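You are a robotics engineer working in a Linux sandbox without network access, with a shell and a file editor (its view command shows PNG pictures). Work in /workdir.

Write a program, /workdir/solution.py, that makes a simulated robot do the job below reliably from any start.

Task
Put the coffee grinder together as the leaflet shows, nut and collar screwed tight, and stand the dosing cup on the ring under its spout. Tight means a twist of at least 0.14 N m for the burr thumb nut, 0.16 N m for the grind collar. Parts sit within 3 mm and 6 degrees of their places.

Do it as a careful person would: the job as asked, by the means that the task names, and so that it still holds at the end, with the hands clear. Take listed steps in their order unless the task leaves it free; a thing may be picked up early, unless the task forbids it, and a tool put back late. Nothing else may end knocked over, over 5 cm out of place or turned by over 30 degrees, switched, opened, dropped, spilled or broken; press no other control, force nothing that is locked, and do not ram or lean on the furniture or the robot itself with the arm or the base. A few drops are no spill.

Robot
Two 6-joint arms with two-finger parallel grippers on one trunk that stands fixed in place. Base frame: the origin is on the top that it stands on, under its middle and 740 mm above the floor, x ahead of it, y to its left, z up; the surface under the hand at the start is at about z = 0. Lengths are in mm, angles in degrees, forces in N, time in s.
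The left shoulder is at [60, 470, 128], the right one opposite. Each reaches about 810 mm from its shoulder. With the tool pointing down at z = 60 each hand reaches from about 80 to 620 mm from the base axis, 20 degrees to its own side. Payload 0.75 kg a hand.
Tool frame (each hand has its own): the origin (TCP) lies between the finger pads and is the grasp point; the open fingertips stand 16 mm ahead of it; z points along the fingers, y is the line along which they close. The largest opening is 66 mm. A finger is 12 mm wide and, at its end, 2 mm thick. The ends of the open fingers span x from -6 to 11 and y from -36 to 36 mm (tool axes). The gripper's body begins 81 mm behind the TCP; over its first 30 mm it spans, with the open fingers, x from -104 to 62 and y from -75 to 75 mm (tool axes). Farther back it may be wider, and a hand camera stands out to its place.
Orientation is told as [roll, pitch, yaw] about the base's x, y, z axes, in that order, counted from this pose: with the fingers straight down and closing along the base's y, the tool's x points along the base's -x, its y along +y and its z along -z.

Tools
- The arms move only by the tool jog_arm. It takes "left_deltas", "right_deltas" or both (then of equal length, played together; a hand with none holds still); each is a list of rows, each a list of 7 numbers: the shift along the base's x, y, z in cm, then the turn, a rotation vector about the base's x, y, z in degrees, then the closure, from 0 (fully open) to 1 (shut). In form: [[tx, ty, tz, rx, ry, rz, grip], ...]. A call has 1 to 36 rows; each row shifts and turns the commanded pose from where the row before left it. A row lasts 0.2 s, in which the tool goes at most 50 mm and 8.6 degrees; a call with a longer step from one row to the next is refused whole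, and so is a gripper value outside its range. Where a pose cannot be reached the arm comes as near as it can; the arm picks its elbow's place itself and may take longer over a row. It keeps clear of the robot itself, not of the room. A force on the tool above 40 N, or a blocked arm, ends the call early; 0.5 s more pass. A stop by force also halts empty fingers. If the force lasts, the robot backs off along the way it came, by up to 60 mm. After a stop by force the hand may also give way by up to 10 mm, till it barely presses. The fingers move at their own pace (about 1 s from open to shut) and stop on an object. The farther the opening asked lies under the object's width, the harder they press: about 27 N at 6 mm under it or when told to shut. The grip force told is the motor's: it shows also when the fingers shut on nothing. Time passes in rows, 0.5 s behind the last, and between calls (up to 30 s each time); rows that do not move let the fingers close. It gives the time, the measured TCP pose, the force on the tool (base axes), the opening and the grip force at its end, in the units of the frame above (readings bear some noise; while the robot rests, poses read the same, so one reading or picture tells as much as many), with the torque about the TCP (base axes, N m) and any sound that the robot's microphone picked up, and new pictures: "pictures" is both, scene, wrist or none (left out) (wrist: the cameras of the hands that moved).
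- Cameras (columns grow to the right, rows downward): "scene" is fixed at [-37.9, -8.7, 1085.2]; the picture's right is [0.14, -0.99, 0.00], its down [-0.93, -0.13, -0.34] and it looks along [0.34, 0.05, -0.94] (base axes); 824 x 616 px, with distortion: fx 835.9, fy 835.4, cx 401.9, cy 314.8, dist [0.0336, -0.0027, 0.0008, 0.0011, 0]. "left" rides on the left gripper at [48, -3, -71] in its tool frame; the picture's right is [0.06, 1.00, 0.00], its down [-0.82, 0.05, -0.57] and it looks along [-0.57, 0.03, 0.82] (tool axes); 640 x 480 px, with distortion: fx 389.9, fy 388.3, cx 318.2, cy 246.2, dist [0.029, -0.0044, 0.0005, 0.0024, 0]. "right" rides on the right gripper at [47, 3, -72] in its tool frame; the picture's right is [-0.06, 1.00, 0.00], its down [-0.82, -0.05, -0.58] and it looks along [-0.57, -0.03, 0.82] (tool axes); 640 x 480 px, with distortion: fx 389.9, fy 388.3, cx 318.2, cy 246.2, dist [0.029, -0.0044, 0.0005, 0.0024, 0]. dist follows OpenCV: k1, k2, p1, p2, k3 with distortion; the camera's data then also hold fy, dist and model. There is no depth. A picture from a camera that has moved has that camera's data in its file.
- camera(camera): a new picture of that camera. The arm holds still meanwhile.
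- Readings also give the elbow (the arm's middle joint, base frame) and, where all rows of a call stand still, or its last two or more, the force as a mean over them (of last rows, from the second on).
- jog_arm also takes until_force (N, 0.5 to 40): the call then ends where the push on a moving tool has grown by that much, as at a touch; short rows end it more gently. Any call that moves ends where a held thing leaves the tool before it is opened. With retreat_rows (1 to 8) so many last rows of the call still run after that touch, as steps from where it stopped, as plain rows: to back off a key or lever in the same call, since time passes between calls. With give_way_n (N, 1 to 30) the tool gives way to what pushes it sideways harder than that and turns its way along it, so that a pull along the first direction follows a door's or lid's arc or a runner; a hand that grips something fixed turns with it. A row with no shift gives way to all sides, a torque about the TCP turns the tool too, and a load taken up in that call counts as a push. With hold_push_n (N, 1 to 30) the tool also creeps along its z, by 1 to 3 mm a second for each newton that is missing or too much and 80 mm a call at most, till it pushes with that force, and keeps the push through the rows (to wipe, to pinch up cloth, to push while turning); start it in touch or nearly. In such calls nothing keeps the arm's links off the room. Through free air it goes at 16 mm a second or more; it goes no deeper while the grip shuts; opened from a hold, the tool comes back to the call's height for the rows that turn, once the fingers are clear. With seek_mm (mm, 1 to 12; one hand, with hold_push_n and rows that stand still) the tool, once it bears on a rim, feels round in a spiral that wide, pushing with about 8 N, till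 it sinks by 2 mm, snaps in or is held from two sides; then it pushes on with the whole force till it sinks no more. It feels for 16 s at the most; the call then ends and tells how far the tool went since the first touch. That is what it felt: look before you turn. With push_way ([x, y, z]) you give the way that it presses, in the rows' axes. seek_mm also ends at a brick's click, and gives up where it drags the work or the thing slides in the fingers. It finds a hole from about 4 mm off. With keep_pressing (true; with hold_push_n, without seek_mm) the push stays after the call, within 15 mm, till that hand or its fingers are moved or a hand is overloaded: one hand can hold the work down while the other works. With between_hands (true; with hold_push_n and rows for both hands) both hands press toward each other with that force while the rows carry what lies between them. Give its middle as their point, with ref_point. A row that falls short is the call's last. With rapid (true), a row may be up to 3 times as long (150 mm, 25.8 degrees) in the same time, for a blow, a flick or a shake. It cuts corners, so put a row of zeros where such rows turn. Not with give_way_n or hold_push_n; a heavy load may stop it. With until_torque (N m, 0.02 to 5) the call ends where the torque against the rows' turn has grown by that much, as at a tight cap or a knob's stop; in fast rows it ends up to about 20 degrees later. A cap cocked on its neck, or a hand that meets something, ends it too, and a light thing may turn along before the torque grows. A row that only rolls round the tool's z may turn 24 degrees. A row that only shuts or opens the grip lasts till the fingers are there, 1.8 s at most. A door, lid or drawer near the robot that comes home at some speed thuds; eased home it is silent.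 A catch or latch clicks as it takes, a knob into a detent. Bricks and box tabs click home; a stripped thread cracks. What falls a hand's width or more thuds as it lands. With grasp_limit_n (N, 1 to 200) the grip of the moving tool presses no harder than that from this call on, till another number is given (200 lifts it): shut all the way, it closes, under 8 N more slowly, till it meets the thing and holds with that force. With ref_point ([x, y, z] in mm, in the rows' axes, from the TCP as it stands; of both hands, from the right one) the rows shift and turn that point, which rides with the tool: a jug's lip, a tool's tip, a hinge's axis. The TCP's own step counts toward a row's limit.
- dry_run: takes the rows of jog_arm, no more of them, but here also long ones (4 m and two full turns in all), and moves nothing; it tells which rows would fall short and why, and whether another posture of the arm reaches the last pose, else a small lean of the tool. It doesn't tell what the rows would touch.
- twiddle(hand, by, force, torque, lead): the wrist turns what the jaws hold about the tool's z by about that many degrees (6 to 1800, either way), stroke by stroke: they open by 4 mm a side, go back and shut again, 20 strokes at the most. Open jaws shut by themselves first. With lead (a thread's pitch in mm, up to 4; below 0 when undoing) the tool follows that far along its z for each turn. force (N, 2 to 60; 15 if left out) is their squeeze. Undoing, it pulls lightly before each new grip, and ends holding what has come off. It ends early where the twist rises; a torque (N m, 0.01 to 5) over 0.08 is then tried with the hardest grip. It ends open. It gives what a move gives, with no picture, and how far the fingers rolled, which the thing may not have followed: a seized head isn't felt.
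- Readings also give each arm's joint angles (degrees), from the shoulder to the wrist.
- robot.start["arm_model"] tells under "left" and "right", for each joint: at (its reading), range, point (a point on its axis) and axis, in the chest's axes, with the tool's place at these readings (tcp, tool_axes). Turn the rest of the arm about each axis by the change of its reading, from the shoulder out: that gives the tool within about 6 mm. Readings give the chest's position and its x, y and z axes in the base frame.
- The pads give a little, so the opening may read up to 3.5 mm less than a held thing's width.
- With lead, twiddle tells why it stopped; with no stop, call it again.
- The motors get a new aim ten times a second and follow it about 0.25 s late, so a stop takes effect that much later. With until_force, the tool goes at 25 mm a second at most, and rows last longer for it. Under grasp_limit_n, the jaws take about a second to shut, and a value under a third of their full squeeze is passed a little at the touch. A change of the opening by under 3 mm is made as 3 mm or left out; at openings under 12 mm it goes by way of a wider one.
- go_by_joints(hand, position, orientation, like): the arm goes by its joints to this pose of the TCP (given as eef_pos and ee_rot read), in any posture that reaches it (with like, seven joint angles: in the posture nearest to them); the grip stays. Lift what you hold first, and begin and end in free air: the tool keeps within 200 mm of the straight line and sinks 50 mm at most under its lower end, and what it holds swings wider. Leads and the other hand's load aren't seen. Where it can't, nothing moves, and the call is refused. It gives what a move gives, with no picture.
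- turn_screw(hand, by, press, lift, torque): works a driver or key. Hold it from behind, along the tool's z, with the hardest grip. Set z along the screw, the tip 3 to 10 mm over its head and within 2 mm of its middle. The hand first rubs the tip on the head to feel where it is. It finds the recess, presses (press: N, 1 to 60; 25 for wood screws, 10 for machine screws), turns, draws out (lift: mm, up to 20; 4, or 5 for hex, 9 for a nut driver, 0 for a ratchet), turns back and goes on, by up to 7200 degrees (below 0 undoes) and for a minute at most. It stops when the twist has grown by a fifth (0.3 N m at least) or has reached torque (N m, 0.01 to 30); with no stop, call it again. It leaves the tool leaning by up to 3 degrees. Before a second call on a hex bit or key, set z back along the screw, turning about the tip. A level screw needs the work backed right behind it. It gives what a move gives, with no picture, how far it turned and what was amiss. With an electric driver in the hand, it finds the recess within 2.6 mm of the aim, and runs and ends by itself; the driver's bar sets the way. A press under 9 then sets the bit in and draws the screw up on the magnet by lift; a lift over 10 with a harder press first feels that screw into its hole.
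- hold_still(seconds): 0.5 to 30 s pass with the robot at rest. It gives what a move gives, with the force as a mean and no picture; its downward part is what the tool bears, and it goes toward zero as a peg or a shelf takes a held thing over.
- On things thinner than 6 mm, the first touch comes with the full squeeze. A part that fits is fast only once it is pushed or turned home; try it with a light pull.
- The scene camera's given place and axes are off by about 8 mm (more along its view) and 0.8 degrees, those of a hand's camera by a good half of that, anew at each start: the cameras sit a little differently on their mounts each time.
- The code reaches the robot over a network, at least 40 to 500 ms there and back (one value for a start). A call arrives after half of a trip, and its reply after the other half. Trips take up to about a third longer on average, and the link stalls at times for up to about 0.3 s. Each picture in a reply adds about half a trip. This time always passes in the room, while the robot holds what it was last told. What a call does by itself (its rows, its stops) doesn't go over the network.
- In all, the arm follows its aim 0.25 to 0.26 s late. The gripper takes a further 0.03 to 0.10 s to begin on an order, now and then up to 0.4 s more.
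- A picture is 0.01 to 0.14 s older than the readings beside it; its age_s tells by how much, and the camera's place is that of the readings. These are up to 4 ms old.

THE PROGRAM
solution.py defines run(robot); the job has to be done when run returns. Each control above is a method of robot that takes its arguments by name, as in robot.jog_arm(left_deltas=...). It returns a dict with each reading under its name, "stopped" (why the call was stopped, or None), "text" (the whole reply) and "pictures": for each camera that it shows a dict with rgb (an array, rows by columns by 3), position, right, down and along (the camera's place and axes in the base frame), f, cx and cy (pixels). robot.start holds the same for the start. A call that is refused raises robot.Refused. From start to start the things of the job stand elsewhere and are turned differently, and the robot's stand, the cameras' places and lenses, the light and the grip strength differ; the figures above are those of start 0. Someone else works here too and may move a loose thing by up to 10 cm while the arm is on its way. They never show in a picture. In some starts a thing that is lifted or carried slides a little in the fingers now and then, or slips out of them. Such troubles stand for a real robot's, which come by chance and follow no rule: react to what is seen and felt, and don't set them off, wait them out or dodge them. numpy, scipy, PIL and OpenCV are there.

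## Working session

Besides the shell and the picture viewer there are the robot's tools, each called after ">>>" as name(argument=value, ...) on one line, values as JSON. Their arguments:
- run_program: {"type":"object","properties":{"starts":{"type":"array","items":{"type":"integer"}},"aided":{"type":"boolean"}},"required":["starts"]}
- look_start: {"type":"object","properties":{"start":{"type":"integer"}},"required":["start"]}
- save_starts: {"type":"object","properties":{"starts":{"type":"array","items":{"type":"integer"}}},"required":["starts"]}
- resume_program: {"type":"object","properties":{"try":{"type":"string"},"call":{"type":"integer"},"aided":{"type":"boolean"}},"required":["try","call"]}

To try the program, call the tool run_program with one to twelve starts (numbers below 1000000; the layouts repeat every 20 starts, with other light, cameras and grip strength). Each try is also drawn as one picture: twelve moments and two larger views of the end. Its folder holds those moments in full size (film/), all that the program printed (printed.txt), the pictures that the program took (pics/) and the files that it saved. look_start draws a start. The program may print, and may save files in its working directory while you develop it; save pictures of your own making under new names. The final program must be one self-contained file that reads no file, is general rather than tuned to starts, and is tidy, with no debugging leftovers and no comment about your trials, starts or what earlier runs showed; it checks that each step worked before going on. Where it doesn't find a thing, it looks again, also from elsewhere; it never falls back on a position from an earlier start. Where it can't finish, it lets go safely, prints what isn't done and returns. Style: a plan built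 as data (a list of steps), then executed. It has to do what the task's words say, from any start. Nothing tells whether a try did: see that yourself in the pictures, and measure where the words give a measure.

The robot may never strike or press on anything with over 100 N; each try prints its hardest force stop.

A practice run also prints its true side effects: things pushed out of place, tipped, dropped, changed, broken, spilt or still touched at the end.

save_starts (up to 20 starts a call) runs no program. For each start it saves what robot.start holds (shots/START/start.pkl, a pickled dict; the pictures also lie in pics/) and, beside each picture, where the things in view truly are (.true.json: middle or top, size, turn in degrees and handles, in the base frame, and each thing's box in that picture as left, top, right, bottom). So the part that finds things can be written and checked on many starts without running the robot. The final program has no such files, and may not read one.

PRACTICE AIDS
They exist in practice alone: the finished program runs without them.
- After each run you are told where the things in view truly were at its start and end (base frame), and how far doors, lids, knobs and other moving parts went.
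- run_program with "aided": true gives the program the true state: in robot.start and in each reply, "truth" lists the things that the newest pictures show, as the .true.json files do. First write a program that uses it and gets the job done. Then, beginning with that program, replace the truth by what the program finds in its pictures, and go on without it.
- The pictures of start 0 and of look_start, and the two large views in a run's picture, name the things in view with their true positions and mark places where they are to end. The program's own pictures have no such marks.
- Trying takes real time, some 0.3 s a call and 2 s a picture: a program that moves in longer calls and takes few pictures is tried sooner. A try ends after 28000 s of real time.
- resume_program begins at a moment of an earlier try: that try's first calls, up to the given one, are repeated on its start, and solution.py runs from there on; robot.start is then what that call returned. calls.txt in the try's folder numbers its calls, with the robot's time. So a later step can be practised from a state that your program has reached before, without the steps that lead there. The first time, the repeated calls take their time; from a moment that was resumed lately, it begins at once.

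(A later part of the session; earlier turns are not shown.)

```bash
cd /workdir; cat src/30_vision.py src/40_world.py
```

```text
# ---------------------------------------------------------------- fitting edge models to pictures

class Picture:
    """A wrist picture with the joint angles of both arms at that time."""
    TONES = np.float32([[.33, .33, .33], [-.5, 1, -.5], [.45, 0, -.45]])
    BINS = 8

    def __init__(self, data, hand, joints):
        self.rgb, self.hand, self.joints = data["rgb"], hand, joints
        self.focal = np.array([data["f"], data["fy"]])
        self.middle = np.array([data["cx"], data["cy"]])
        self.lens = np.array(data["dist"])
        self.free = np.ones(self.rgb.shape[:2], np.uint8)

    @cached_property
    def tone(self):
        """Log brightness, greenness and warmth."""
        return np.log(cv2.GaussianBlur(np.float32(self.rgb), (0, 0), .7) + 30) @ self.TONES.T

    @cached_property
    def texture(self):
        return self.tone[..., 0] - cv2.GaussianBlur(self.tone[..., 0], (0, 0), 3)

    @cached_property
    def ridges(self):
        """How well each pixel bears out an edge, for each direction of the edge's normal."""
        gx, gy = (cv2.Sobel(self.tone, cv2.CV_32F, *order, scale=1 / 8) for order in ((1, 0), (0, 1)))
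        xx, xy, yy = (gx * gx).sum(2), (gx * gy).sum(2), (gy * gy).sum(2)
        maps = []
        for angle in np.arange(self.BINS) * 2 * np.pi / self.BINS:
            aligned = np.maximum((xx - yy) * float(np.cos(angle)) + 2 * xy * float(np.sin(angle)), 0)
            strength = (aligned / (xx + yy + .025 ** 2)) ** 2
            maps.append(np.uint8(255 * cv2.GaussianBlur(strength, (0, 0), 1)) * self.free)
        return np.array(maps)

    @cached_property
    def table_tone(self):
        """The tones that the bare table would have, on a coarse grid."""
        tones = self.tone[4::8, 4::8]
        green = (tones[..., 1] > .06) & (abs(tones[..., 2]) < .1) & (self.free[4::8, 4::8] > 0)
        usual = np.median(tones[green] if green.any() else tones.reshape(-1, 3), axis=0)
        weight = np.float32(np.dstack([green & (abs(tones[..., 0] - usual[0]) < .4)] * 3))
        total, share = (cv2.GaussianBlur(image, (0, 0), 4) for image in (tones * weight, weight))
        return (total + .02 * usual) / (share + .02)

    def coloured(self, colours):
        """The pixels whose tones, counted from the table's, lie within the bounds of one of the colours."""
        tone = self.tone - cv2.resize(self.table_tone, self.free.shape[::-1])
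        return np.max([cv2.inRange(tone, *np.float64(bounds).T.copy()) for bounds in colours], axis=0) & self.free

    def project(self, points):
        depth = np.maximum(points[..., 2], 1.)
        x, y = np.clip(points[..., 0] / depth, -2, 2), np.clip(points[..., 1] / depth, -2, 2)
        r, (k1, k2, p1, p2, _) = x * x + y * y, self.lens
        gain = 1 + k1 * r + k2 * r * r
        return np.stack([x * gain + 2 * p1 * x * y + p2 * (r + 2 * x * x),
                         y * gain + p1 * (r + 2 * y * y) + 2 * p2 * x * y], -1) * self.focal + self.middle

    def rays(self, pixels):
        plain = (np.float64(pixels).reshape(-1, 1, 2) - self.middle) / self.focal
        xy = cv2.undistortPoints(plain, np.eye(3), self.lens).reshape(-1, 2)
        return unit(np.c_[xy, np.ones(len(xy))])

    def read(self, image, pixels):
        i = np.rint(pixels).astype(int)
        return image[i[..., 1].clip(0, image.shape[0] - 1), i[..., 0].clip(0, image.shape[1] - 1)]

    def usable(self, pixels):
        inside = (pixels > 3) & (pixels < np.array(self.free.shape[::-1]) - 4)
        return inside.all(-1) & (self.read(self.free, pixels) > 0)

    def hide(self, mask, points, margin):
        """Blanks the outline of these points, given in the camera's frame."""
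        points = points[points[:, 2] > 5]
        if len(points) > 2:
            hull = cv2.convexHull(np.int32(self.project(points)))
            cv2.fillPoly(mask, [hull], 0)
            cv2.polylines(mask, [hull], True, 0, 2 * margin + 1)

    def offsets(self, pixels, normals, width):
        """How far the nearest edge lies along each normal, and how far it can be trusted."""
        reach = int(2.5 * width + 1.5)
        steps = np.arange(-reach - 2., reach + 3)
        line = pixels[:, None] + steps[:, None] * normals[:, None]
        sideways = normals[:, None, ::-1] * (1, -1)
        profile = sum(cv2.remap(self.tone, np.float32(line + k * sideways), None, cv2.INTER_LINEAR,
                                borderMode=cv2.BORDER_REPLICATE) for k in (-1.5, 0, 1.5)) / 3
        slope = norm(profile[:, 2:] - profile[:, :-2]) / 2
        before, here, after = slope[:, :-2], slope[:, 1:-1], slope[:, 2:]
        peak = (here > before) & (here >= after) & self.usable(line[:, 2:-2])
        place = steps[2:-2] + peak * (before - after) / np.minimum(before - 2 * here + after, -1e-9) / 2
        weight = (peak * here ** 2 / (here ** 2 + .03 ** 2) * np.sqrt(here / .1).clip(0, 1.5)
                  * np.exp(-.5 * (place / width) ** 2))
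        total = weight.sum(1)
        return (weight * place).sum(1) / (total + 1e-12), total / (total + .15)


RAY_STEPS = np.cumsum(np.linspace(.6, 9, 50))


def unhidden(rows, pose, blockers):
    """The rows whose points, given in the frame of a pose, no (shape, pose) pair hides from the camera."""
    for blocker, where in blockers:
        start = apply(inv(where) @ pose, rows[:, :3])
        towards = inv(where)[:3, 3] - start
        way, length = unit(towards), norm(towards)
        closest = ((blocker.centre - start) * way).sum(1).clip(0, length)
        near = np.flatnonzero(norm(start + closest[:, None] * way - blocker.centre) < blocker.radius)
        if len(near):
            steps = np.maximum(closest[near] - blocker.radius, 0)[:, None] + RAY_STEPS
            steps = np.minimum(steps, length[near, None])[:, :int(12 + 3.2 * blocker.radius ** .5)]
            gaps = blocker.distance(start[near, None] + steps[..., None] * way[near, None])
            hit = (gaps < np.minimum(.06 * steps * (where is not pose), 2.5) - .25).any(1)
            rows = np.delete(rows, near[hit], axis=0)
    return rows[apply(pose, rows[:, :3])[:, 2] > 20]


def visible_edges(shape, pose, others):
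    itself = [] if isinstance(shape, Coil) else [(shape, pose)]
    return unhidden(shape.edges(inv(pose)[:3, 3]), pose, itself + list(others))


def imaged(picture, pose, lines):
    """The pixels of edges and their normals in the picture."""
    pixels = picture.project(apply(pose, lines[:, :3]))
    along = unit(picture.project(apply(pose, lines[:, :3] + .1 * lines[:, 3:])) - pixels)
    return pixels, along[:, ::-1] * (1, -1)


def pixel_slopes(picture, pose, points, normals):
    """How far points move along the normals in the picture for a twist of their body."""
    seen = apply(pose, points)
    scaled = normals * picture.focal / seen[:, 2:]
    slope = np.c_[scaled, -(scaled * seen[:, :2]).sum(1) / seen[:, 2]] @ pose[:3, :3]
    return np.hstack([slope, np.cross(points, slope)])


@dataclass
class Fit:
    """A pose in the camera's frame; the picture asks for rows @ twist = values."""
    pose: np.ndarray
    rows: np.ndarray
    values: np.ndarray
    support: float
    count: int
    surprise: float

    @property
    def merit(self):
        return self.support - .003 * self.surprise ** 2


def slide(picture, shape, pose, covariance, others):
    """Shifts the outline over the picture, as far as the covariance allows, to where it fits best."""
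    lines = visible_edges(shape, pose, others)
    if len(lines) < 12:
        return 0, pose
    pixels, normals = imaged(picture, pose, lines[::1 + len(lines) // 160])
    slopes = pixel_slopes(picture, pose, np.tile(shape.centre, (2, 1)), np.eye(2))
    doubt = slopes @ covariance @ slopes.T + .25 * np.eye(2)
    span = np.minimum(3.5 * np.sqrt(np.diag(doubt)), 70).astype(int) // 2
    moves = 2 * np.array(list(product(*(range(-s, s + 1) for s in span))))
    bins = np.rint(np.arctan2(normals[:, 1], normals[:, 0]) * picture.BINS / np.pi).astype(int) % picture.BINS
    at = np.rint(pixels).astype(int) + moves[:, None]
    height, width = picture.free.shape
    found = picture.ridges[bins, at[..., 1].clip(0, height - 1), at[..., 0].clip(0, width - 1)]
    usable = picture.usable(at)
    score = (found * usable).sum(1) / 255 / (usable.sum(1) + .15 * len(pixels) + 5)
    score -= .004 * ((moves @ np.linalg.inv(doubt)) * moves).sum(1)
    best = score.argmax()
    return score[best], pose @ exp(covariance @ slopes.T @ np.linalg.solve(doubt, moves[best]))


def winding(picture, coil, pose, others):
    """From 0.5 to 1: how plainly a coil's turns show. Also 1 where the picture cannot resolve them."""
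    points = unhidden(coil.front(inv(pose)[:3, 3]), pose, others)
    pixels = picture.project(apply(pose, points[:, :3]))
    usable = picture.usable(pixels)
    pitch = norm(np.subtract(*picture.project(apply(pose, [coil.centre, coil.centre + coil.PITCH * Z]))))
    if pitch < 4.5 or usable.sum() < 40:
        return 1
    waves = np.tanh(5 * picture.read(picture.texture, pixels)) * np.exp(1j * points[:, 3])
    return min(.5 + 6 * abs(waves[usable].mean()), 1)


def refine(picture, shape, pose, expected, covariance, others):
    """Draws the edges of a shape onto those of the picture."""
    prior = np.linalg.inv(covariance)
    for step, width in enumerate((3, 3, 2, 2, 1.4, 1.4, 1, 1, .8, .8, .8, .8)):
        if step in (0, 4, 8):
            lines = visible_edges(shape, pose, others)
            lines = lines[picture.usable(imaged(picture, pose, lines)[0])]
            if len(lines) < 12:
                return None
        pixels, normals = imaged(picture, pose, lines)
        offsets, trust = picture.offsets(pixels, normals, width)
        slopes = pixel_slopes(picture, pose, lines[:, :3], normals)
        weighted = slopes.T * trust / (.4 ** 2 * (1 + len(lines) / 40))
        information, pull = weighted @ slopes, weighted @ offsets
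        departure = log(inv(expected) @ pose)
        twist = np.linalg.solve(information + prior, pull - prior @ departure)
        pose = pose @ exp(twist)
    size, axes = np.linalg.eigh(information)
    root = np.sqrt(np.maximum(size, 1e-9))
    support = trust.mean() * (winding(picture, shape, pose, others) if isinstance(shape, Coil) else 1)
    return Fit(pose, (axes * root).T, axes.T @ (pull - information @ twist) / root,
               support, len(lines), float(np.sqrt(departure @ prior @ departure)))


def locate(picture, shape, guesses, covariance, others=(), keep=2):
    """The best fit that the guessed poses lead to, or None."""
    slid = sorted(((*slide(picture, shape, guess, covariance, others), guess) for guess in guesses),
                  key=lambda entry: -entry[0])
    fits = [refine(picture, shape, pose, guess, covariance, others) for _, pose, guess in slid[:keep]]
    return max(filter(None, fits), key=lambda fit: fit.merit, default=None)


class Likeness:
    """How a held part looked in its hand's camera: the fine texture at points of its surface."""
    SLIDES = np.array(list(product(np.arange(-5, 5.1, .8), [0], np.arange(-9, 9.1, .6), range(-24, 25, 3))))
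    NUDGES = np.array(list(product((0, -1, 1), repeat=4))) * (1, .5, 1, 4)

    def __init__(self, picture, shape, pose, pivot):
        self.pose, self.pivot = pose, pivot
        outline = picture.project(apply(pose, shape.skin))
        pixels = np.stack(np.meshgrid(*np.linspace(outline.min(0), outline.max(0), 64).T), -1).reshape(-1, 2)
        rays = picture.rays(pixels) @ pose[:3, :3]
        points = np.tile(inv(pose)[:3, 3], (len(rays), 1))
        for _ in range(25):
            points += rays * np.minimum(shape.distance(points), 50)[:, None]
        points = points[(shape.distance(points) < .2) & picture.usable(pixels)]
        self.points = np.random.default_rng(0).permutation(points)
        self.texture = self.sample(picture, np.zeros((1, 4)), None)[0]

    def drop_hidden(self, others):
        rows = unhidden(np.c_[self.points, self.texture], self.pose, others)
        self.points, self.texture = rows[:, :3], rows[:, 3]

    def motions(self, slides):
        """A slide is a shift in the part's frame and a turn about the line between the pads."""
        T = np.tile(np.eye(4), (len(slides), 1, 1))
        T[:, :3, :3] = Rotation.from_rotvec(slides[:, 3:] * DEG * Y).as_matrix()
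        T[:, :3, 3] = slides[:, :3] + self.pivot
        return T @ shift(-self.pivot)

    def sample(self, picture, slides, count):
        poses = self.pose @ self.motions(slides)
        pixels = picture.project(self.points[:count] @ poses[:, :3, :3].swapaxes(1, 2) + poses[:, None, :3, 3])
        return np.tanh(5 * cv2.remap(picture.texture, np.float32(pixels), None, cv2.INTER_LINEAR))

    def merits(self, picture, slides, count=None):
        then = unit(self.texture[:count])
        agreement = [unit(self.sample(picture, some, count)) @ then for some in np.array_split(slides, 1 + len(slides) // 400)]
        return np.concatenate(agreement) - .02 * norm(slides * (2, 3, .5, .3))

    def track(self, picture):
        """The likeliest slide since then, its merit, and the merit of no slide at all."""
        results = []
        for slide in [np.zeros(4), *self.SLIDES[np.argsort(-self.merits(picture, self.SLIDES, 400))[:4]]]:
            for step in (.4, .4, .2, .2, .1):
                merits = self.merits(picture, slide + step * self.NUDGES)
                slide = slide + step * self.NUDGES[merits.argmax()]
            results.append((slide, merits.max()))
        return *max(results, key=itemgetter(1)), self.merits(picture, np.zeros((1, 4)))[0]


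# ---------------------------------------------------------------- the map

SHOVED, SEATED, LOOSE = spread(4, .01, .01, 2), spread(.7, 1, 1, .01), spread(3.5, 4, 5, .01)


class Place:
    """One stay of a thing: its pose in the world, or in the tool frame of the hand that holds it.

    sigma tells how well the pose was known at first, and drift how the thing may stray from it later.
    """

    def __init__(self, shape, pose, sigma, drift=SHOVED, hand=None):
        self.shape, self.pose, self.expected = shape, pose, pose
        self.sigma, self.drift, self.hand, self.likeness = sigma, drift, hand, None


@dataclass(eq=False)
class Thing:
    """A thing with its colours; a part also has the height and width at which it is pinched."""
    name: str
    shape: object
    colours: list
    pinch: float = 0
    width: float = 0
    squeeze: float = 200
    place: Place = None
    last_spot: np.ndarray = None
    misses: tuple = ()

    @property
    def middle(self):
        return apply(self.place.pose, self.shape.centre)

    def put(self, pose, sigma, drift=SHOVED, hand=None):
        self.place = Place(self.shape, pose, sigma, drift, hand)
        return self

    def hold(self, hand, pose, shift_sigma, pivot_sigma):
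        self.put(pose, np.array([shift_sigma, .25, shift_sigma, .6 * DEG, pivot_sigma * DEG, 1e-4]), None, hand)


def inventory():
    """The things, in the order in which they are sought. A colour bounds brightness, greenness and warmth."""
    red = (-2, 1), (-1, -.24), (.1, 1)
    white = (.15, 1), (-.16, -.05), (-.02, .12)
    pine = (-.2, 1), (-.15, -.02), (.13, .32)
    blue = (-2, 1), (-.3, .05), (-1, -.14)
    black = (-3, -.55), (-.2, -.01), (-.07, .07)
    oak = (-.6, 1), (-.15, -.01), (.17, .4)
    amber = (-1.1, -.25), (-.15, .01), (.08, .32)
    brass = (-1, 1), (.02, .4), (.2, .7)
    steel = (-.9, 1), (-.2, -.05), (-.06, .06)
    dim = (-2, -.22), (-.2, .04), (-.06, .06)
    return [
        Thing("grinder", Grinder(), [red]),
        Thing("leaflet", Leaflet(), [white]),
        Thing("ring burr", RING, [blue], pinch=25.5, width=57.5),
        Thing("collar", COLLAR, [black], pinch=44.5, width=57.5),
        Thing("lid", LID, [oak], pinch=19, width=17.7),
        Thing("spring block", Box([0, 0, 8], [75, 22, 8], 1), [pine]),
        Thing("hopper", HOPPER, [amber], pinch=56, width=57.5, squeeze=15),
        Thing("cup", CUP, [steel], pinch=42, width=54, squeeze=15),
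        Thing("thumb nut", NUT, [brass], pinch=8.5, width=19.9),
        Thing("cone burr", CONE, [steel, dim], pinch=26, width=17.7),
        *(Thing(f"spring {number}", SPRING, [steel], pinch=20, width=9.6) for number in (1, 2, 3)),
    ]


@dataclass
class Sight:
    hand: str
    joints: dict
    place: Place
    pose: np.ndarray
    rows: np.ndarray
    values: np.ndarray


class World:
    """The things and the rigs, adjusted together to everything that the cameras have seen."""
    JITTER = spread(.25, .25, .05, .05)

    def __init__(self):
        self.rigs = {hand: Rig(hand) for hand in SIDE}
        self.things, self.sights = {thing.name: thing for thing in inventory()}, []
        self.slots = {hand: 18 * i + np.arange(18) for i, hand in enumerate(SIDE)}
        self.covariance = np.diag(np.tile(Rig.SIGMA, 2) ** 2)
        self.grinder, self.wall = self.things["grinder"], 640

    def pose(self, place, joints):
        return self.rigs[place.hand].tool(joints[place.hand]) @ place.pose if place.hand else place.pose

    def camera(self, picture):
        rig = self.rigs[picture.hand]
        return rig.tool(picture.joints[picture.hand]) @ rig.mount

    def predict(self, hand, joints, place):
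        """A place's pose in a camera's frame, and its slopes for the errors of both rigs."""
        rig, slopes = self.rigs[hand], np.zeros((6, 36))
        if place.hand == hand:
            seen = inv(rig.mount) @ place.pose
        else:
            pose, (tool, twists) = self.pose(place, joints), rig.twists(joints[hand])
            seen, into = inv(tool @ rig.mount) @ pose, adjoint(inv(pose))
            slopes[:, self.slots[hand][:12]] = -into @ twists
            if place.hand:
                slopes[:, self.slots[place.hand][:12]] = into @ self.rigs[place.hand].twists(joints[place.hand])[1]
        slopes[:, self.slots[hand][12:]] = -adjoint(inv(seen))
        return seen, slopes

    def noise(self, hand, place, seen):
        """What a single picture may differ by from the map, through the readings and the shape's flaws."""
        shape, flaw = place.shape, place.shape.flaw
        sizing = np.r_[shape.centre - inv(seen)[:3, 3], 0, 0, 0] * flaw / shape.widest
        jitter = adjoint(inv(seen)) * self.JITTER * (place.hand != hand)
        misfit = adjoint(shift(shape.centre)) * spread(flaw / 1.5, flaw * 2, 70 * flaw / shape.radius, .1)
        return np.outer(sizing, sizing) + jitter @ jitter.T + misfit @ misfit.T

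    def expect(self, picture, place):
        """Where a place should be in the camera's frame, with the covariance of that."""
        seen, slopes = self.predict(picture.hand, picture.joints, place)
        if place in self.slots:
            index, slopes = np.r_[:36, self.slots[place]], np.hstack([slopes, np.eye(6)])
            doubt = slopes @ self.covariance[np.ix_(index, index)] @ slopes.T
        else:
            doubt = slopes @ self.covariance[:36, :36] @ slopes.T + np.diag(place.sigma ** 2)
        return seen, 2 * doubt + self.noise(picture.hand, place, seen)

    def known(self, *but):
        return [thing for thing in self.things.values() if thing.place and thing not in but]

    def blockers(self, picture, but):
        view = inv(self.camera(picture))
        return [(thing.shape, view @ self.pose(thing.place, picture.joints)) for thing in self.known(but)]

    def record(self, picture, place, fit):
        noise = self.noise(picture.hand, place, fit.pose)
        whiten = np.linalg.inv(np.linalg.cholesky(np.eye(6) + fit.rows @ noise @ fit.rows.T))
        self.sights.append(Sight(picture.hand, picture.joints, place, fit.pose,
                                 whiten @ fit.rows, whiten @ fit.values))
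        if place not in self.slots:
            self.slots[place] = len(self.covariance) + np.arange(6)
            self.covariance = block_diag(self.covariance, np.diag(place.sigma ** 2))

    def adjust(self, rounds=2):
        """Robust Gauss-Newton steps over all rigs and places."""
        places = list(self.slots)[2:]
        weight = np.concatenate([Rig.SIGMA] * 2 + [place.sigma for place in places]) ** -2.
        for _ in range(rounds):
            departure = np.concatenate([rig.errors for rig in self.rigs.values()]
                                       + [log(inv(place.expected) @ place.pose) for place in places])
            normal, pull = np.diag(weight), -weight * departure
            for sight in self.sights:
                seen, slopes = self.predict(sight.hand, sight.joints, sight.place)
                miss = sight.values - sight.rows @ log(inv(sight.pose) @ seen)
                rows, index = sight.rows @ np.hstack([slopes, np.eye(6)]), np.r_[:36, self.slots[sight.place]]
                trust = 1 / np.sqrt(1 + miss @ miss / 9)
                normal[np.ix_(index, index)] += trust * rows.T @ rows
                pull[index] += trust * rows.T @ miss
            self.covariance = np.linalg.inv(normal)
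            step = self.covariance @ pull
            for hand, rig in self.rigs.items():
                rig.correct(rig.errors + step[self.slots[hand]])
            for place in places:
                place.pose = place.pose @ exp(step[self.slots[place]])

    def fit(self, picture, thing, place=None):
        """Fits a thing's edges near where it is expected; None if too little of it shows."""
        seen, covariance = self.expect(picture, place or thing.place)
        return locate(picture, thing.shape, [seen], covariance, self.blockers(picture, thing))

    def sight(self, picture, thing, least=.5):
        """Enters a picture of a thing in the map; returns the fit, or None if there is no good one."""
        fit = self.fit(picture, thing)
        if fit is None or fit.support < least:
            return None
        self.record(picture, thing.place, fit)
        return fit

    def follow(self, picture, thing):
        """Corrects the map by a picture of a thing. True: it shows; False: it is gone; None: no telling."""
        old = thing.place
        if old.hand == picture.hand:
            return self.follow_load(picture, thing)
        places = [old] if old.drift is None else [old, Place(thing.shape, old.pose, old.drift, old.drift)]
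        options = [(fit, place) for place in places if (fit := self.fit(picture, thing, place))]
        note("     follow", picture.hand, thing.name, [(round(f.support, 2), round(f.surprise, 1), f.count) for f, _ in options])
        if not options:
            return None
        fit, place = max(options, key=lambda option: option[0].merit + .05 * (option[1] is old))
        if fit.support < .5:
            return None if fit.support > .36 or fit.count < 25 else False
        thing.place = place
        self.record(picture, place, fit)
        self.adjust(1 + (place is not old))
        note("       moved" if place is not old else "       same", log(inv(places[-1].expected) @ place.pose) / [1, 1, 1, DEG, DEG, DEG])
        return True

    def follow_load(self, picture, part):
        """Follows a part in the camera's own hand, where it looks the same for as long as it does not slide."""
        old, steady = part.place, False
        if old.likeness:
            old.likeness.drop_hidden(self.blockers(picture, part))
        if old.likeness and len(old.likeness.points) > 50:
            slide, merit, unmoved = old.likeness.track(picture)
            steady = .12 < merit < unmoved + .1
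            note("     track" if steady else "     SLID", part.name, slide, merit, unmoved)
            if not steady:
                doubt = .4 * norm(slide * (1, 1, .6, .2)) + 12 * max(.35 - merit, 0)
                motion = old.likeness.motions(slide[None] * (merit > .5))[0]
                part.hold(old.hand, old.pose @ motion, .5 + doubt, 1 + 2 * doubt)
        if not steady and not isinstance(part.shape, Coil) and self.sight(picture, part):
            self.adjust()
        seen = self.predict(picture.hand, picture.joints, part.place)[0]
        part.place.likeness = Likeness(picture, part.shape, seen, part.pinch * Z)
        return steady
```

```bash
cd /workdir; cat src/50_motion.py
```

```text
# ---------------------------------------------------------------- keeping clear

FULL_OPENING, LIFT, BACK = 66, 45, 32
GRIPPER_BODY = np.array([*product((-32, -2, 28), (-75, -50, -25, 0, 25, 50, 75), (-81, -108)),
                         *product((-106, -80, -55), (-23, 0, 23), (-99, -145)),
                         *product((42, 62), (-10, 10), (-72, -102))], float)
CUBE = np.array(list(product((-1, 1), repeat=3)))


def finger_points(opening):
    fingers = Fingers(opening)
    sections = [fingers.corners(side, depth) for side in (1, -1)
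                for depth in (0, 4, 8, 13, 19, 26, 34, 43, 53, 65, 80)]
    return np.vstack(sections + [(corners + np.roll(corners, 1, 0)) / 2 for corners in sections])


def limb_balls(frames):
    """Centres and radii of balls that cover an arm up to its gripper."""
    shoulder, elbow, wrist, tool = (frames[i][..., None, :3, 3] for i in (0, 2, 3, 5))
    share = np.linspace(0, 1, 7)[1:, None]
    centres = [shoulder + (elbow - shoulder) * share, elbow + (wrist - elbow) * share,
               wrist + (tool - wrist) * share[:2]]
    return np.concatenate(centres, -2), np.r_[[55] * 6, [45] * 8]


ARM_FOOT = Turned([(0, 0), (110, 0), (110, 20), (72, 20), (72, 85), (56, 85), (56, 160), (0, 160)], [], [])
PEDESTAL = Turned([(0, 0), (52, 0), (52, 52), (46, 52), (46, 80), (32, 80), (32, 112), (0, 112)], [], [])
FIXTURES = [(PEDESTAL, np.eye(4)), (Box([0, 0, 400], [18, 18, 400], 18), shift(100 * Z) @ turn(Y, -25))]
FIXTURES += [(shape, shift([60, 470 * side, 0])) for side in SIDE.values()
             for shape in (ARM_FOOT, Box([-130, 0, 35], [75, 75, 35], 5))]


class Room:
    """Distances from one arm, with its load, to all else that is known."""

    def __init__(self, world, hand, joints, opening, ignore=()):
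        self.rig, self.wall = world.rigs[hand], world.wall
        things = world.known(*ignore)
        load = [apply(t.place.pose, t.shape.skin) for t in things if t.place.hand == hand]
        self.points = np.vstack([GRIPPER_BODY, finger_points(opening)] + load)
        self.padding = 5. * (np.arange(len(self.points)) < len(GRIPPER_BODY))
        self.solids = FIXTURES + [(t.shape, world.pose(t.place, joints)) for t in things if t.place.hand != hand]
        other = opposite(hand)
        frames = world.rigs[other].frames(joints[other])
        centres, radii = limb_balls(frames)
        self.balls = np.vstack([centres, apply(frames[-1], [(-50, 0, -100), (0, 0, -100), (0, 0, -25)])])
        self.radii = np.r_[radii, 85, 95, 60]

    def distance(self, points):
        """From points to the wall and to the things on the table."""
        gap = self.wall - points[..., 0]
        squares = (points * points).sum(-1)
        for shape, pose in self.solids:
            centre = apply(pose, shape.centre)
            near = squares - 2 * points @ centre + centre @ centre < (shape.radius + 90) ** 2
            if near.any():
                gap[near] = np.minimum(gap[near], shape.distance(apply(inv(pose), points[near])))
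        return gap

    def clearance(self, postures):
        frames = self.rig.frames(np.atleast_2d(postures))
        tool, hand = frames[-1], len(self.points)
        centres, sizes = limb_balls(frames)
        points = self.points @ tool[:, :3, :3].swapaxes(1, 2) + tool[:, None, :3, 3]
        points, radii = np.concatenate([points, centres[:, 3:]], 1), np.r_[self.padding, sizes[3:]]
        gap = np.minimum(points[..., 2] + 2, self.distance(points))
        few = np.r_[:len(GRIPPER_BODY):2, len(GRIPPER_BODY):hand:11, hand:len(radii)]
        gap[:, few] = np.minimum(gap[:, few], (norm(points[:, few, None] - self.balls) - self.radii).min(-1))
        upper_arm = norm(points[:, few[few < hand], None] - centres[:, None, :5]).min(-1) - 45
        return np.minimum(np.minimum((gap - radii).min(1), upper_arm.min(1)), 50)

    def passable(self, a, b, margin):
        count = 2 + int(abs(b - a) @ (550, 550, 450, 220, 220, 110) / max(margin, 8))
        return self.clearance(np.linspace(a, b, count)).min() >= margin

    def route(self, start, goal, margin=25):
        """Postures that lead from start to goal, found by growing a tree from each end."""
        margin = min(margin, self.clearance([start, goal]).min() - 3)
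        dice, trees = np.random.default_rng(0), ([[start]], [[goal]])
        raised = np.array([0, -25, -10, 0, 0, 0]) * DEG
        if self.passable(start, goal, margin):
            return [goal]
        for attempt in range(300):
            middle = start + (goal - start) * dice.random() + raised * dice.random()
            via = np.clip(middle + dice.normal(size=6) * min(5 + attempt, 35) * DEG, *JOINT_RANGE)
            if self.clearance(via)[0] < 30:
                continue
            links = []
            for tree in trees:
                nearest = sorted(tree, key=lambda path: len(path) + norm(path[-1] - via))[:3]
                links.append(next((path for path in nearest if self.passable(path[-1], via, margin)), None))
                if links[-1]:
                    tree.append(links[-1] + [via])
            if all(links):
                return links[0][1:] + [via] + links[1][::-1]
        raise Trouble("no free way for the arm")


def opposite(hand):
    return "left" if hand == "right" else "right"


# ---------------------------------------------------------------- moving an arm

RESTING = {hand: np.array([-15 * side, -32, 103, 0, 109, 0]) * DEG for hand, side in SIDE.items()}


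class Arm:
    """One arm. Its joints stick: each comes to rest short of its aim, by an amount that is learnt."""

    def __init__(self, hand, cell):
        self.hand, self.cell, self.rig = hand, cell, cell.world.rigs[hand]
        self.closure, self.snags = 0., []
        self.lag = np.c_[[0, -.15, -.4, 0, 0, 0], [.15, .53, .38, .14, .24, .17]] * DEG
        self.lag_doubt = np.tile(np.diag([.3, .06]) ** 2 * DEG ** 2, (6, 1, 1))
        self.aim, self.anchored = self.lead(self.q, 0), False

    def reading(self, name):
        return self.cell.reply[f"{self.hand}_{name}"]

    @property
    def q(self):
        rotation = Rotation.from_euler("xyz", self.reading("ee_rot"), degrees=True).as_matrix()
        return posture(frame(rotation * (-1, 1, -1), self.reading("eef_pos") - self.rig.shoulder))

    @property
    def tool(self):
        return self.rig.tool(self.q)

    @property
    def opening(self):
        return self.reading("width")

    @property
    def other(self):
        return self.cell.arms[opposite(self.hand)]

    @property
    def load(self):
        return next((thing for thing in self.cell.world.known() if thing.place.hand == self.hand), None)

    def grips(self, part):
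        return -4 < self.opening - part.width < 2

    def joints(self, pose):
        q = self.rig.joints(pose)
        if not np.isfinite(q).all():
            raise Trouble(f"the {self.hand} arm cannot reach that far")
        return q

    def rows(self, aims, pace):
        """Rows of jog_arm through these aims, and the aim after each."""
        rows, after, last = [], [], self.aim
        for aim in aims:
            count = 1
            while True:
                steps = np.linspace(last, aim, count + 1)
                poses = chain(steps)[-1]
                shifts = np.diff(poses[:, :3, 3], axis=0)
                turns = Rotation.from_matrix(poses[1:, :3, :3] @ poses[:-1, :3, :3].swapaxes(1, 2)).as_rotvec() / DEG
                excess = max(norm(shifts).max() / pace, norm(turns).max() / 8.4)
                if excess <= 1:
                    break
                count = max(count + 1, int(count * excess))
            rows += np.c_[shifts / 10, turns, np.full(count, self.closure)].tolist()
            after += list(steps[1:])
            last = aim
        return rows, after

    def play(self, aims, pace=45, **options):
        """Moves the aim through these postures; returns why the robot stopped early, or None."""
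        rows, after = self.rows(aims, pace)
        for first in range(0, len(rows), 36):
            reply = self.cell.call("jog_arm", **{self.hand + "_deltas": rows[first:first + 36]}, **options)
            self.aim = after[first:first + 36][-1]
            if reply["stopped"] or "out of reach" in reply["text"]:
                note("  STOP", self.hand, reply["stopped"], [l for l in reply["text"].split("\n") if not l.startswith(("left_", "right_", "chest", "t:"))])
                self.aim, self.anchored = self.q, False
                return reply["stopped"] or "out of reach"
        return None

    def anchor(self):
        """Commands the aim outright, so that the rows count from a known pose."""
        if self.anchored:
            return
        pose = chain(self.aim)[-1]
        orientation = Rotation.from_matrix(pose[:3, :3] * (-1, 1, -1)).as_euler("xyz", degrees=True)
        like = self.aim / DEG * np.where([1, 0, 0, 1, 0, 1], -SIDE[self.hand], 1)
        with suppress(Trouble):
            self.cell.call("go_by_joints", hand=self.hand, position=(pose[:3, 3] + self.rig.shoulder).tolist(),
                           orientation=orientation.tolist(), like=np.insert(like, 2, 0).tolist())
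            self.anchored = True

    def lag_at(self, q):
        """Each joint's sag and its slack to either side; the shoulder's grow with the arm's weight on it."""
        lag = self.lag.copy()
        lag[1] += (6.7 * np.sin(q[1] + .2) + 4 * np.sin(q[1] + q[2])) * np.array([-.15, .07]) * DEG
        return lag

    def lead(self, q, heading):
        """The aim at which the joints come to rest at q when they move this way."""
        sag, slack = self.lag_at(q).T
        return q + sag + slack * np.sign(heading)

    def learn(self, before, travelled):
        q = self.q
        for joint, (moved, miss) in enumerate(zip(q - before, self.aim - self.lead(q, q - before))):
            doubt = self.lag_doubt[joint]
            doubt[0, 0] += (.005 * travelled) ** 2 + (.07 * DEG) ** 2
            if abs(moved) > .5 * DEG:
                way = np.array([1, np.sign(moved)])
                gain = doubt @ way / (way @ doubt @ way + (.2 * DEG) ** 2)
                self.lag[joint] += gain * miss
                doubt -= np.outer(gain, way @ doubt)
        off, slack = self.aim - self.lead(q, 0), self.lag_at(q)[:, 1] + .1 * DEG
        self.lag[:, 0] += off - np.clip(off, -slack, slack)

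    def push(self, path, pace=4):
        """Aims along these postures; the soft joints give way to whatever the hand meets."""
        headings = np.diff([self.q, *path], axis=0)
        aims = [self.lead(q, heading * (abs(heading) > .06 * DEG)) for q, heading in zip(path, headings)]
        stopped = self.play(aims + aims[-1:], pace)
        if stopped:
            self.snags.append(path[-1])
            raise Trouble(f"the {self.hand} arm stopped: {stopped}")

    def move(self, path, pace=45):
        """Moves through free air along these postures."""
        before = [self.q, *path]
        self.push(path, pace)
        if self.anchored:
            self.learn(before[-2], abs(path[-1] - before[0]).max())

    def line(self, pose):
        """Postures that take the tool straight to a pose."""
        start = self.tool
        way = log(inv(start) @ pose)
        count = 1 + int(norm(way[:3]) / 20 + norm(way[3:]) / (10 * DEG))
        return [self.joints(start @ exp(way * share)) for share in np.linspace(0, 1, count + 1)[1:]]

    def glide(self, pose, pace=8):
        self.move(self.line(pose), pace)

    def settle(self, pose, point, across=.5, along=1.2, tries=12):
        """Corrects the pose until a point of the tool frame is where it should be."""
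        self.anchor()
        goal = apply(pose, point)
        for attempt in range(tries):
            tool = self.tool
            miss = apply(tool, point) - goal
            level = abs(miss[2]) < along * (1 + attempt / 8)
            aligned = norm(log(inv(tool) @ pose)[3:]) < (1 + attempt / 4) * DEG
            if level and aligned and norm(miss[:2]) < across * (1 + attempt / 12):
                break
            wanted = frame((tool if aligned else pose)[:3, :3], 0)
            self.move([self.joints(shift(goal + level * miss[2] * Z - apply(wanted, point)) @ wanted)], pace=10)
        note("   settle", attempt, apply(self.tool, point) - goal)
        if norm(apply(self.tool, point) - goal) > 2 + 2 * along:
            self.snags.append(self.q)
            raise Trouble(f"the {self.hand} hand does not get to the spot")

    def room(self):
        return Room(self.cell.world, self.hand, self.cell.joints, self.opening)

    def withdraw(self):
        """Backs the hand out of a tight spot, the way along which it gains the most room."""
        for _ in range(3):
            room, tool = self.room(), self.tool
            best, goal = room.clearance(self.q)[0], None
            if best >= 20:
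                return
            sideways = [turn(Z, yaw)[:3, 0] for yaw in range(0, 360, 45)]
            for way in [Z, -tool[:3, 2], *(unit(Z + side) for side in sideways), *sideways]:
                path = self.rig.joints(np.array([shift(way * step) @ tool for step in (2, 5, 9, 14, 21, 30)]))
                if comfort(path).min() > -5:
                    gaps = room.clearance(path)
                    if (merit := gaps.min() + .1 * (gaps[-1] - gaps.min()) + way[2]) > best:
                        best, goal = merit, shift(30 * way) @ tool
            if goal is None:
                return
            self.glide(goal)

    def travel(self, goal):
        self.withdraw()
        self.anchor()
        self.move(self.room().route(self.q, goal))

    def approach(self, pose):
        """Brings the hand to just behind a pose, the last stretch along its fingers."""
        near = pose @ shift(-BACK * Z)
        farther = [q for back in (28, 14) if comfort(q := self.rig.joints(near @ shift(-back * Z))) >= 0]
        self.travel(farther[0] if farther else self.joints(near))
        self.glide(near)

    def rise(self, height):
        self.glide(shift(height * Z) @ self.tool, 10)

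    def rest(self):
        if abs(self.q - RESTING[self.hand]).max() > 3 * DEG:
            self.travel(RESTING[self.hand])

    def set_opening(self, opening, **options):
        closure = float(np.clip(1 - opening / FULL_OPENING, 0, 1))
        if closure != self.closure or options:
            self.closure = closure
            self.play([self.aim] * 2, **options)


class Cell:
    """The robot with its latest readings, and what is known of the things around it."""

    def __init__(self, robot):
        self.robot, self.reply, self.world = robot, robot.start, World()
        self.arms = {hand: Arm(hand, self) for hand in SIDE}

    def call(self, tool, **arguments):
        try:
            self.reply = {**self.reply, "stopped": None, **getattr(self.robot, tool)(**arguments)}
        except self.robot.Refused as refusal:
            note("  REFUSED", tool, refusal)
            raise Trouble(f"{tool} was refused: {refusal}") from refusal
        return self.reply

    @property
    def joints(self):
        return {hand: arm.q for hand, arm in self.arms.items()}

    def snapshot(self, arm):
        arm.play([arm.aim], pictures="wrist")
        return Picture(self.reply["pictures"][arm.hand], arm.hand, self.joints)

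    def picture(self, arm):
        """A new picture from an arm's camera, with the robot's own parts left out."""
        picture = self.snapshot(arm)
        view = inv(self.world.camera(picture))
        for each in self.arms.values():
            for hull in Fingers(each.opening).hulls():
                picture.hide(picture.free, apply(view @ each.tool, hull), 4)
            for centre in limb_balls(each.rig.frames(each.q))[0][:9 if each is arm else None]:
                picture.hide(picture.free, apply(view, centre + 32 * CUBE), 4)
        picture.hide(picture.free, apply(view @ arm.other.tool, GRIPPER_BODY), 4)
        return picture

    def look(self, arm, *things):
        """Takes a picture and corrects the map by it; tells for each thing whether it shows."""
        picture = self.picture(arm)
        return [self.world.follow(picture, thing) for thing in things]
```

```bash
cd /workdir; cat src/55_finding.py src/60_planning.py
```

```text
# ---------------------------------------------------------------- finding things

TABLE_DEPTH, TABLE_WIDTH = 850, 1300
TABLE = (-.6, .4), (-.05, .05), (-.06, .06)
HIDDEN, OTHER, BARE, HIT = range(4)


def resting(shape, rest):
    """The pose of a shape that lies in this attitude on the table, with its middle over the origin."""
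    skin = apply(rest, shape.skin)
    return shift(-np.r_[skin[:, :2].mean(0), 0 if upright(rest) else skin[:, 2].min()]) @ rest


class Search:
    """Looks over the table for the silhouette of a shape in a thing's colour, in several pictures at once."""

    def __init__(self, world, pictures, thing, shape):
        self.shape, self.views, self.wall = shape, [], world.wall
        self.middle = shape.skin.mean(0)
        scales = np.linspace(.55, 1.45, 97)[np.random.default_rng(0).permutation(97)]
        self.probes = self.middle + scales[:, None] * (np.resize(shape.skin, (97, 3)) - self.middle)
        self.inner = scales < 1
        self.solids = FIXTURES + [(t.shape, t.place.pose) for t in world.known(thing) if not t.place.hand]
        for picture in pictures:
            view, shown = inv(world.camera(picture)), picture.free.copy()
            for other, pose in world.blockers(picture, thing) + [(s, view @ pose) for s, pose in FIXTURES]:
                picture.hide(shown, apply(pose, other.skin), 1)
            shown[[0, -1]] = shown[:, [0, -1]] = 0
            marks = np.where(picture.coloured(thing.colours), HIT, np.where(picture.coloured([TABLE]), BARE, OTHER))
            self.views.append((picture, view, np.uint8(marks * shown)))

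    def read(self, points, widen=0):
        """What each picture shows at the points."""
        for picture, view, marks in self.views:
            seen = apply(view, points)
            marks = cv2.dilate(marks, np.ones((widen, widen))) * (marks > 0) if widen else marks
            yield picture.read(marks, picture.project(seen)) * (seen[..., 2] > 60)

    def contrast(self, poses):
        """How much more of the colour lies inside the silhouette than around it, where the table should show."""
        points = np.float32(self.probes @ poses[:, :3, :3].swapaxes(1, 2) + poses[:, None, :3, 3])
        worth = np.where(self.inner[:, None], (0, 0, 0, 1), (0, -.4, 0, -1))
        total, seen = np.zeros((2,) + points.shape[:2])
        for marks in self.read(points):
            total, seen = total + worth[range(len(worth)), marks], seen + (marks != HIDDEN)
        return sum(total[:, part].sum(1) / (seen[:, part].sum(1) + 40) for part in (self.inner, ~self.inner))

    def polish(self, pose, step):
        for share in (.6, .6, .3, .3, .15):
            pivot = shift(apply(pose, self.middle))
            poses = np.array([shift((x * step, y * step, 0)) @ pivot @ turn(Z, yaw * 12) @ inv(pivot) @ pose
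                              for x, y, yaw in product((0, -share, share), repeat=3)])
            scores = self.contrast(poses)
            pose = poses[scores.argmax()]
        return scores.max(), pose

    def best(self, rests, count):
        """The likeliest poses, each with its contrast."""
        step = .9 * self.shape.radius ** .5
        rests = np.array([resting(self.shape, rest) for rest in rests])
        height = np.mean([apply(rest, self.middle)[2] for rest in rests])
        area = (max(self.wall - TABLE_DEPTH + 15, -70), self.wall + 20), (-TABLE_WIDTH / 2, TABLE_WIDTH / 2)
        spots = np.stack(np.meshgrid(*(np.arange(*span, step) for span in area), [height]), -1).reshape(-1, 3)
        marks = np.array(list(self.read(np.float32(spots), widen=int(2 * step))))
        spots = spots[(marks == HIT).sum(0) > .4 * (marks != HIDDEN).sum(0) + .3]
        for shape, pose in self.solids:
            spots = spots[shape.distance(apply(inv(pose), spots)) > 0]
        if not len(spots):
            return []
        poses = np.tile(rests, (len(spots), 1, 1, 1))
        poses[..., :2, 3] += spots[:, None, :2]
        scores = np.max([self.contrast(poses[:, k]) for k in range(0, len(rests), 1 + len(rests) // 3)], axis=0)
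        poses = poses[np.argsort(-scores)[:150]].reshape(-1, 4, 4)
        scores, found = self.contrast(poses), []
        while len(found) < count and scores.max() > .05:
            pose = poses[scores.argmax()]
            found.append(self.polish(pose, step))
            near = norm(poses[:, :2, 3] - pose[:2, 3]) < 1.5 * self.shape.radius
            scores[near & (poses[:, :3, 2] @ pose[:3, 2] > .7)] = 0
        return sorted(found, key=lambda entry: -entry[0])


def showing(world, pictures, thing, place):
    """The pictures in which enough of a thing would show, those with the most first."""
    counts = []
    for picture in pictures:
        seen = world.predict(picture.hand, picture.joints, place)[0]
        pixels = picture.project(apply(seen, thing.shape.skin))
        counts.append(picture.usable(pixels).mean() * (apply(seen, thing.shape.centre)[2] > 60))
    return [pictures[i] for i in np.argsort(counts)[::-1] if counts[i] > .3]


def sight_in_all(world, pictures, thing):
    for picture in showing(world, pictures, thing, thing.place):
        if world.sight(picture, thing, least=.6) and thing.name == "grinder":
            world.adjust()
    world.adjust()


def find_grinder(world, pictures):
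    grinder, body = world.grinder, Grinder.body
    for _, pose in Search(world, pictures, grinder, body).best(body.rests[:6], 1):
        poses = [shift(apply(pose, body.centre) * (1, 1, 0)) @ turn(Z, yaw) @ shift(-body.centre * (1, 1, 0))
                 for yaw in range(0, 360, 10)]
        places = [Place(grinder.shape, pose, spread(20, .2, .2, 8)) for pose in poses]
        for picture in showing(world, pictures, grinder, places[0]):
            guesses = [world.expect(picture, place)[0] for place in places]
            fit = locate(picture, grinder.shape, guesses, world.expect(picture, places[0])[1], keep=10)
            if fit and fit.support > .68 and fit.count > 150:
                pose = world.camera(picture) @ fit.pose
                grinder.put(shift(pose[:3, 3] * (1, 1, 0)) @ turn(Z, bearing(pose[:3, 0])), spread(40, .2, .2, 10))
                world.record(picture, grinder.place, fit)
                world.adjust(3)
                sight_in_all(world, [other for other in pictures if other is not picture], grinder)
                return True
    return False


def find_wall(world, pictures):
    """The wall stands where the table ends."""
    depths = np.arange(560, 900, 5)
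    spots = np.stack(np.meshgrid(np.arange(-400, 401, 20), depths, [0]), -1)[:, :, 0, [1, 0, 2]]
    marks = np.array(list(Search(world, pictures, world.grinder, Grinder.body).read(spots)))
    lead = np.cumsum((marks == BARE).sum((0, 2)) - (marks == OTHER).sum((0, 2)))
    world.wall = depths[lead.argmax()]


def at_rest(thing, pose):
    """A place on a level top, which leaves a thing free only to shift along it and turn on it."""
    if not thing.width:
        return Place(thing.shape, pose, np.array([8, 8, 4, 1 * DEG, 1 * DEG, 3 * DEG]))
    if upright(pose):
        return Place(thing.shape, pose, spread(4, .2, .2, .01))
    up = abs(pose[2, :3])
    sigma = np.r_[.5 + 4 * np.sqrt(1.001 - up ** 2), (1 + 8 * up[:2]) * DEG, 1e-4]
    return Place(thing.shape, pose, sigma, sigma)


def find(world, pictures, thing, fallen=False):
    """Seeks a thing on the table and enters it in the map; returns whether it is there."""
    thing.place = None
    if thing.name == "grinder":
        return find_grinder(world, pictures)
    rests = thing.shape.rests[:None if fallen or not thing.width else 1]
    found, verdicts = Search(world, pictures, thing, thing.shape).best(rests, 8 if fallen else 5), []
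    for contrast, pose in found:
        place = at_rest(thing, pose)
        fits = list(filter(None, (world.fit(picture, thing, place)
                                  for picture in showing(world, pictures, thing, place)[:5])))
        support = sum(fit.support * fit.count for fit in fits) / (sum(fit.count for fit in fits) + 20)
        support -= .12 * sum(norm(apply(pose, thing.shape.centre) - spot) < 12 for spot in thing.misses)
        note("    ", thing.name, contrast, pose[:3, 3], pose[:3, 2], support, np.array([f.support for f in fits]))
        if support > .5 or not thing.width and contrast > .25:
            verdicts.append((support + contrast / 2, place))
    if verdicts:
        thing.place = max(verdicts, key=itemgetter(0))[1]
        sight_in_all(world, pictures, thing)
    return bool(verdicts)


# ---------------------------------------------------------------- choosing postures

PINCH = np.array([3, 0, 13.5])
TILTS = (18, 28, 8, 36, 44, 52, 62, 70, -10, -22, -32)
FALLEN_TILTS = (18, 28, 36, 44, 52, 62, 75, 90, 118, 128, -28, -44, -52, -62, -90, -128)
SPINS = np.arange(0, 360, 4)
SPUN = np.array([turn(Z, spin) for spin in SPINS])


def grip(height, tilt):
    """The tool's pose in the frame of a part that it pinches at this height."""
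    return tool_pose(height * Z, 0, tilt) @ shift(-PINCH)


@dataclass
class Goal:
    """Where a part may go: a way for its foot in the frame of a base, and a turn to follow there."""
    base: Thing
    way: np.ndarray
    twist: int = 0


@dataclass
class Grasp:
    arm: Arm
    spin: float
    grip: np.ndarray

    def on(self, part):
        return part.place.pose @ turn(Z, self.spin) @ self.grip


@dataclass
class Course:
    """How an arm brings the part that it holds along a way; points are in the base's frame."""
    arm: Arm
    part: Thing
    base: Thing
    way: np.ndarray
    spin: float

    @property
    def foot(self):
        return apply(inv(self.base.place.pose) @ self.arm.tool, self.part.place.pose[:3, 3])

    def tool(self, foot, turned=0):
        return self.base.place.pose @ shift(foot) @ turn(Z, self.spin - turned) @ inv(self.part.place.pose)

    def glide(self, foot, across, along):
        if norm(self.foot - foot) > 6:
            self.arm.glide(self.tool(foot))
        self.arm.settle(self.tool(foot), self.part.place.pose[:3, 3], across, along)

    def press(self, *feet):
        self.arm.push([self.arm.joints(self.tool(foot)) for foot in feet])
        note("   press", feet[-1], "->", self.foot, self.arm.opening, self.arm.reading("force"))

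    def rub(self, foot, radius):
        self.press(*circle(foot, radius, 10)[:, :3], foot)


def planning_room(arm, part, opening):
    return Room(arm.cell.world, arm.hand, RESTING, min(opening, FULL_OPENING), [part])


def effort(arm, room, poses):
    """How awkward it is at each spin to pass through these tool poses; infinite where it cannot be done."""
    paths, efforts = arm.rig.joints(np.stack(poses, 1)), np.full(len(SPINS), np.inf)
    reached = comfort(paths).min(1) >= 0
    paths = paths[reached]
    gaps = room.clearance(paths.reshape(-1, 6)).reshape(paths.shape[:2])
    cost = ((8 / (abs(gaps) + 1)).sum(1) + 12 / (3 + comfort(paths).min(1))
            + abs(paths[..., [3, 5]]).max(1).sum(1) / (90 * DEG)
            + sum(4 * np.exp(-(norm(paths - snag).min(1) / (25 * DEG)) ** 2) for snag in arm.snags))
    efforts[reached] = np.where(gaps.min(1) >= 1, cost, np.inf)
    return efforts


def efforts_round(arm, room, base, feet, hold):
    """The efforts of taking a part's foot through points of a base's frame, and of backing off."""
    poses = [base.place.pose @ shift(foot) @ SPUN @ hold for foot in feet]
    return effort(arm, room, poses + [poses[-1] @ shift(-back * Z) for back in (12, BACK)])


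def best_grasp(arm, part, hold):
    """The easiest spin at which to take a part with this grip, as (effort, grasp)."""
    poses = part.place.pose @ SPUN @ hold
    efforts = effort(arm, planning_room(arm, part, part.width + 18),
                     [poses @ shift(-back * Z) for back in (0, 12, BACK, 60)] + [shift(LIFT * Z) @ poses])
    return efforts.min(), Grasp(arm, SPINS[efforts.argmin()], hold)


def best_course(arm, part, hold, goals):
    """The easiest goal and spin for a part that is held with this grip, as (effort, course)."""
    room, options = planning_room(arm, part, part.width + 7), [(np.inf, None)]
    for goal in goals:
        ending = efforts_round(arm, room, goal.base, goal.way[-1:], hold)
        efforts = np.mean([np.roll(ending, k) for k in range(1 + goal.twist // SPINS[1])], axis=0)
        if np.isfinite(efforts).any():
            efforts = (efforts + efforts_round(arm, room, goal.base, goal.way, hold)) / 2
            options.append((efforts.min(), Course(arm, part, goal.base, goal.way, SPINS[efforts.argmin()])))
    return min(options, key=itemgetter(0))


def choose_grasp(cell, part, goals):
    """The easiest grasp from which the same hand can bring a part to one of the goals, or None."""
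    best, chosen = np.inf, None
    for tilt, arm in product(TILTS if upright(part.place.pose) else FALLEN_TILTS, cell.arms.values()):
        hold = grip(part.pinch, tilt)
        taking, grasp = best_grasp(arm, part, hold)
        total = taking + abs(tilt - TILTS[0]) / 10
        if total < best and (total := total + best_course(arm, part, hold, goals)[0]) < best:
            best, chosen = total, grasp
    note("  grasp", part.name, best, chosen and (chosen.arm.hand, round(between(chosen.grip[:3, 2], -Z)), chosen.spin))
    return chosen


def free_spots(world, part):
    """Some clear spots on the table that both arms reach."""
    room = Room(world, "left", RESTING, FULL_OPENING, [part])
    spots = np.array(list(product(range(120, 500, 15), range(-300, 301, 15), [0])), float)
    gaps = np.minimum(room.distance(spots + 20 * Z) - part.shape.widest, 130)
    cost = np.max([norm(spots - rig.shoulder) for rig in world.rigs.values()], axis=0) - 2 * gaps
    cost[gaps < 35], chosen = np.inf, []
    while len(chosen) < 4 and np.isfinite(cost.min()):
        chosen.append(spots[cost.argmin()])
        cost[norm(spots - chosen[-1]) < 70] = np.inf
    return chosen


def table_goals(world, part):
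    """Lists of goals on the table: standing, then leaning and lying with the top towards the robot."""
    spots = free_spots(world, part)
    for lean, yaws in ((0, [0]), (60, [135, 180, 225]), (90, [135, 180, 225])):
        poses = [shift(spot) @ resting(part.shape, turn(Z, yaw) @ turn(Y, lean)) for spot in spots for yaw in yaws]
        yield [Goal(Thing("table", None, []).put(pose, None), np.outer((LIFT, 5, 0), pose[2, :3])) for pose in poses]


@dataclass
class Stroke:
    """The spins about the grinder's axis through which an arm turns a part that sits at this height."""
    arm: Arm
    grip: np.ndarray
    spins: np.ndarray
    height: float
    spin: float = None

    def tool(self, spin):
        return self.arm.cell.world.grinder.place.pose @ shift(self.height * Z) @ turn(Z, spin) @ self.grip

    def postures(self, first, last):
        self.spin = last
        spins = np.linspace(first, last, 2 + int(abs(last - first) / 6))[1:]
        return [self.arm.joints(self.tool(spin)) for spin in spins]

    def twists(self, split=1):
        """Turns step by step, and yields the twist after each step."""
        spins = np.linspace(*self.spins[[0, -1]], 1 + split * (len(self.spins) - 1))
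        for first, last in zip(spins, spins[1:]):
            self.arm.push(self.postures(first, last), 20)
            yield self.arm.reading("ft_torque")[2]


def best_stroke(cell, part, height, end):
    """The longest stroke for a part whose foot goes down the grinder's axis from a height to its end."""
    options = []
    for tilt, arm in product((0, 10, 20, 28, 36, 44, 52), cell.arms.values()):
        room, hold = planning_room(arm, part, part.width + 10), grip(part.pinch, tilt)
        efforts = efforts_round(arm, room, cell.world.grinder, np.outer((end, height), Z), hold)
        for start in range(len(SPINS)):
            run = np.roll(efforts[::-1], start + 1)[:71]
            count = np.cumprod(run < np.min(efforts) + 4).sum()
            if count > 8:
                stroke = Stroke(arm, hold, SPINS[start] - SPINS[:count:2], height)
                options.append((count / 2 - tilt / 7 - run[:count].mean(), stroke))
    if not options:
        raise Trouble(f"neither arm can turn the {part.name}")
    return max(options, key=itemgetter(0))[1]


VIEW_OPTIONS = sorted(product((0, 40, 90, 160), range(-180, 180, 20), (0, -12, 12, -24, 24, -40)),
                      key=lambda option: abs(np.array(option)) @ (1 / 35, 1 / 30, 1 / 12))


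def viewpoint(arm, target, distance, yaw, tilt):
    """The free posture nearest to this view from which the camera sees a target, or None."""
    room = arm.room()
    for farther, turned, tipped in VIEW_OPTIONS:
        pose = tool_pose(0 * Z, yaw + turned, tilt + tipped)
        camera = pose @ arm.rig.mount
        q = arm.rig.joints(shift(target - apply(camera, (distance + farther) * Z)) @ pose)
        if comfort(q) >= 0 and room.clearance(q)[0] > 28:
            if room.distance(target - np.outer(range(50, int(distance + farther), 10), camera[:3, 2])).min() > 3:
                return q
    return None
```

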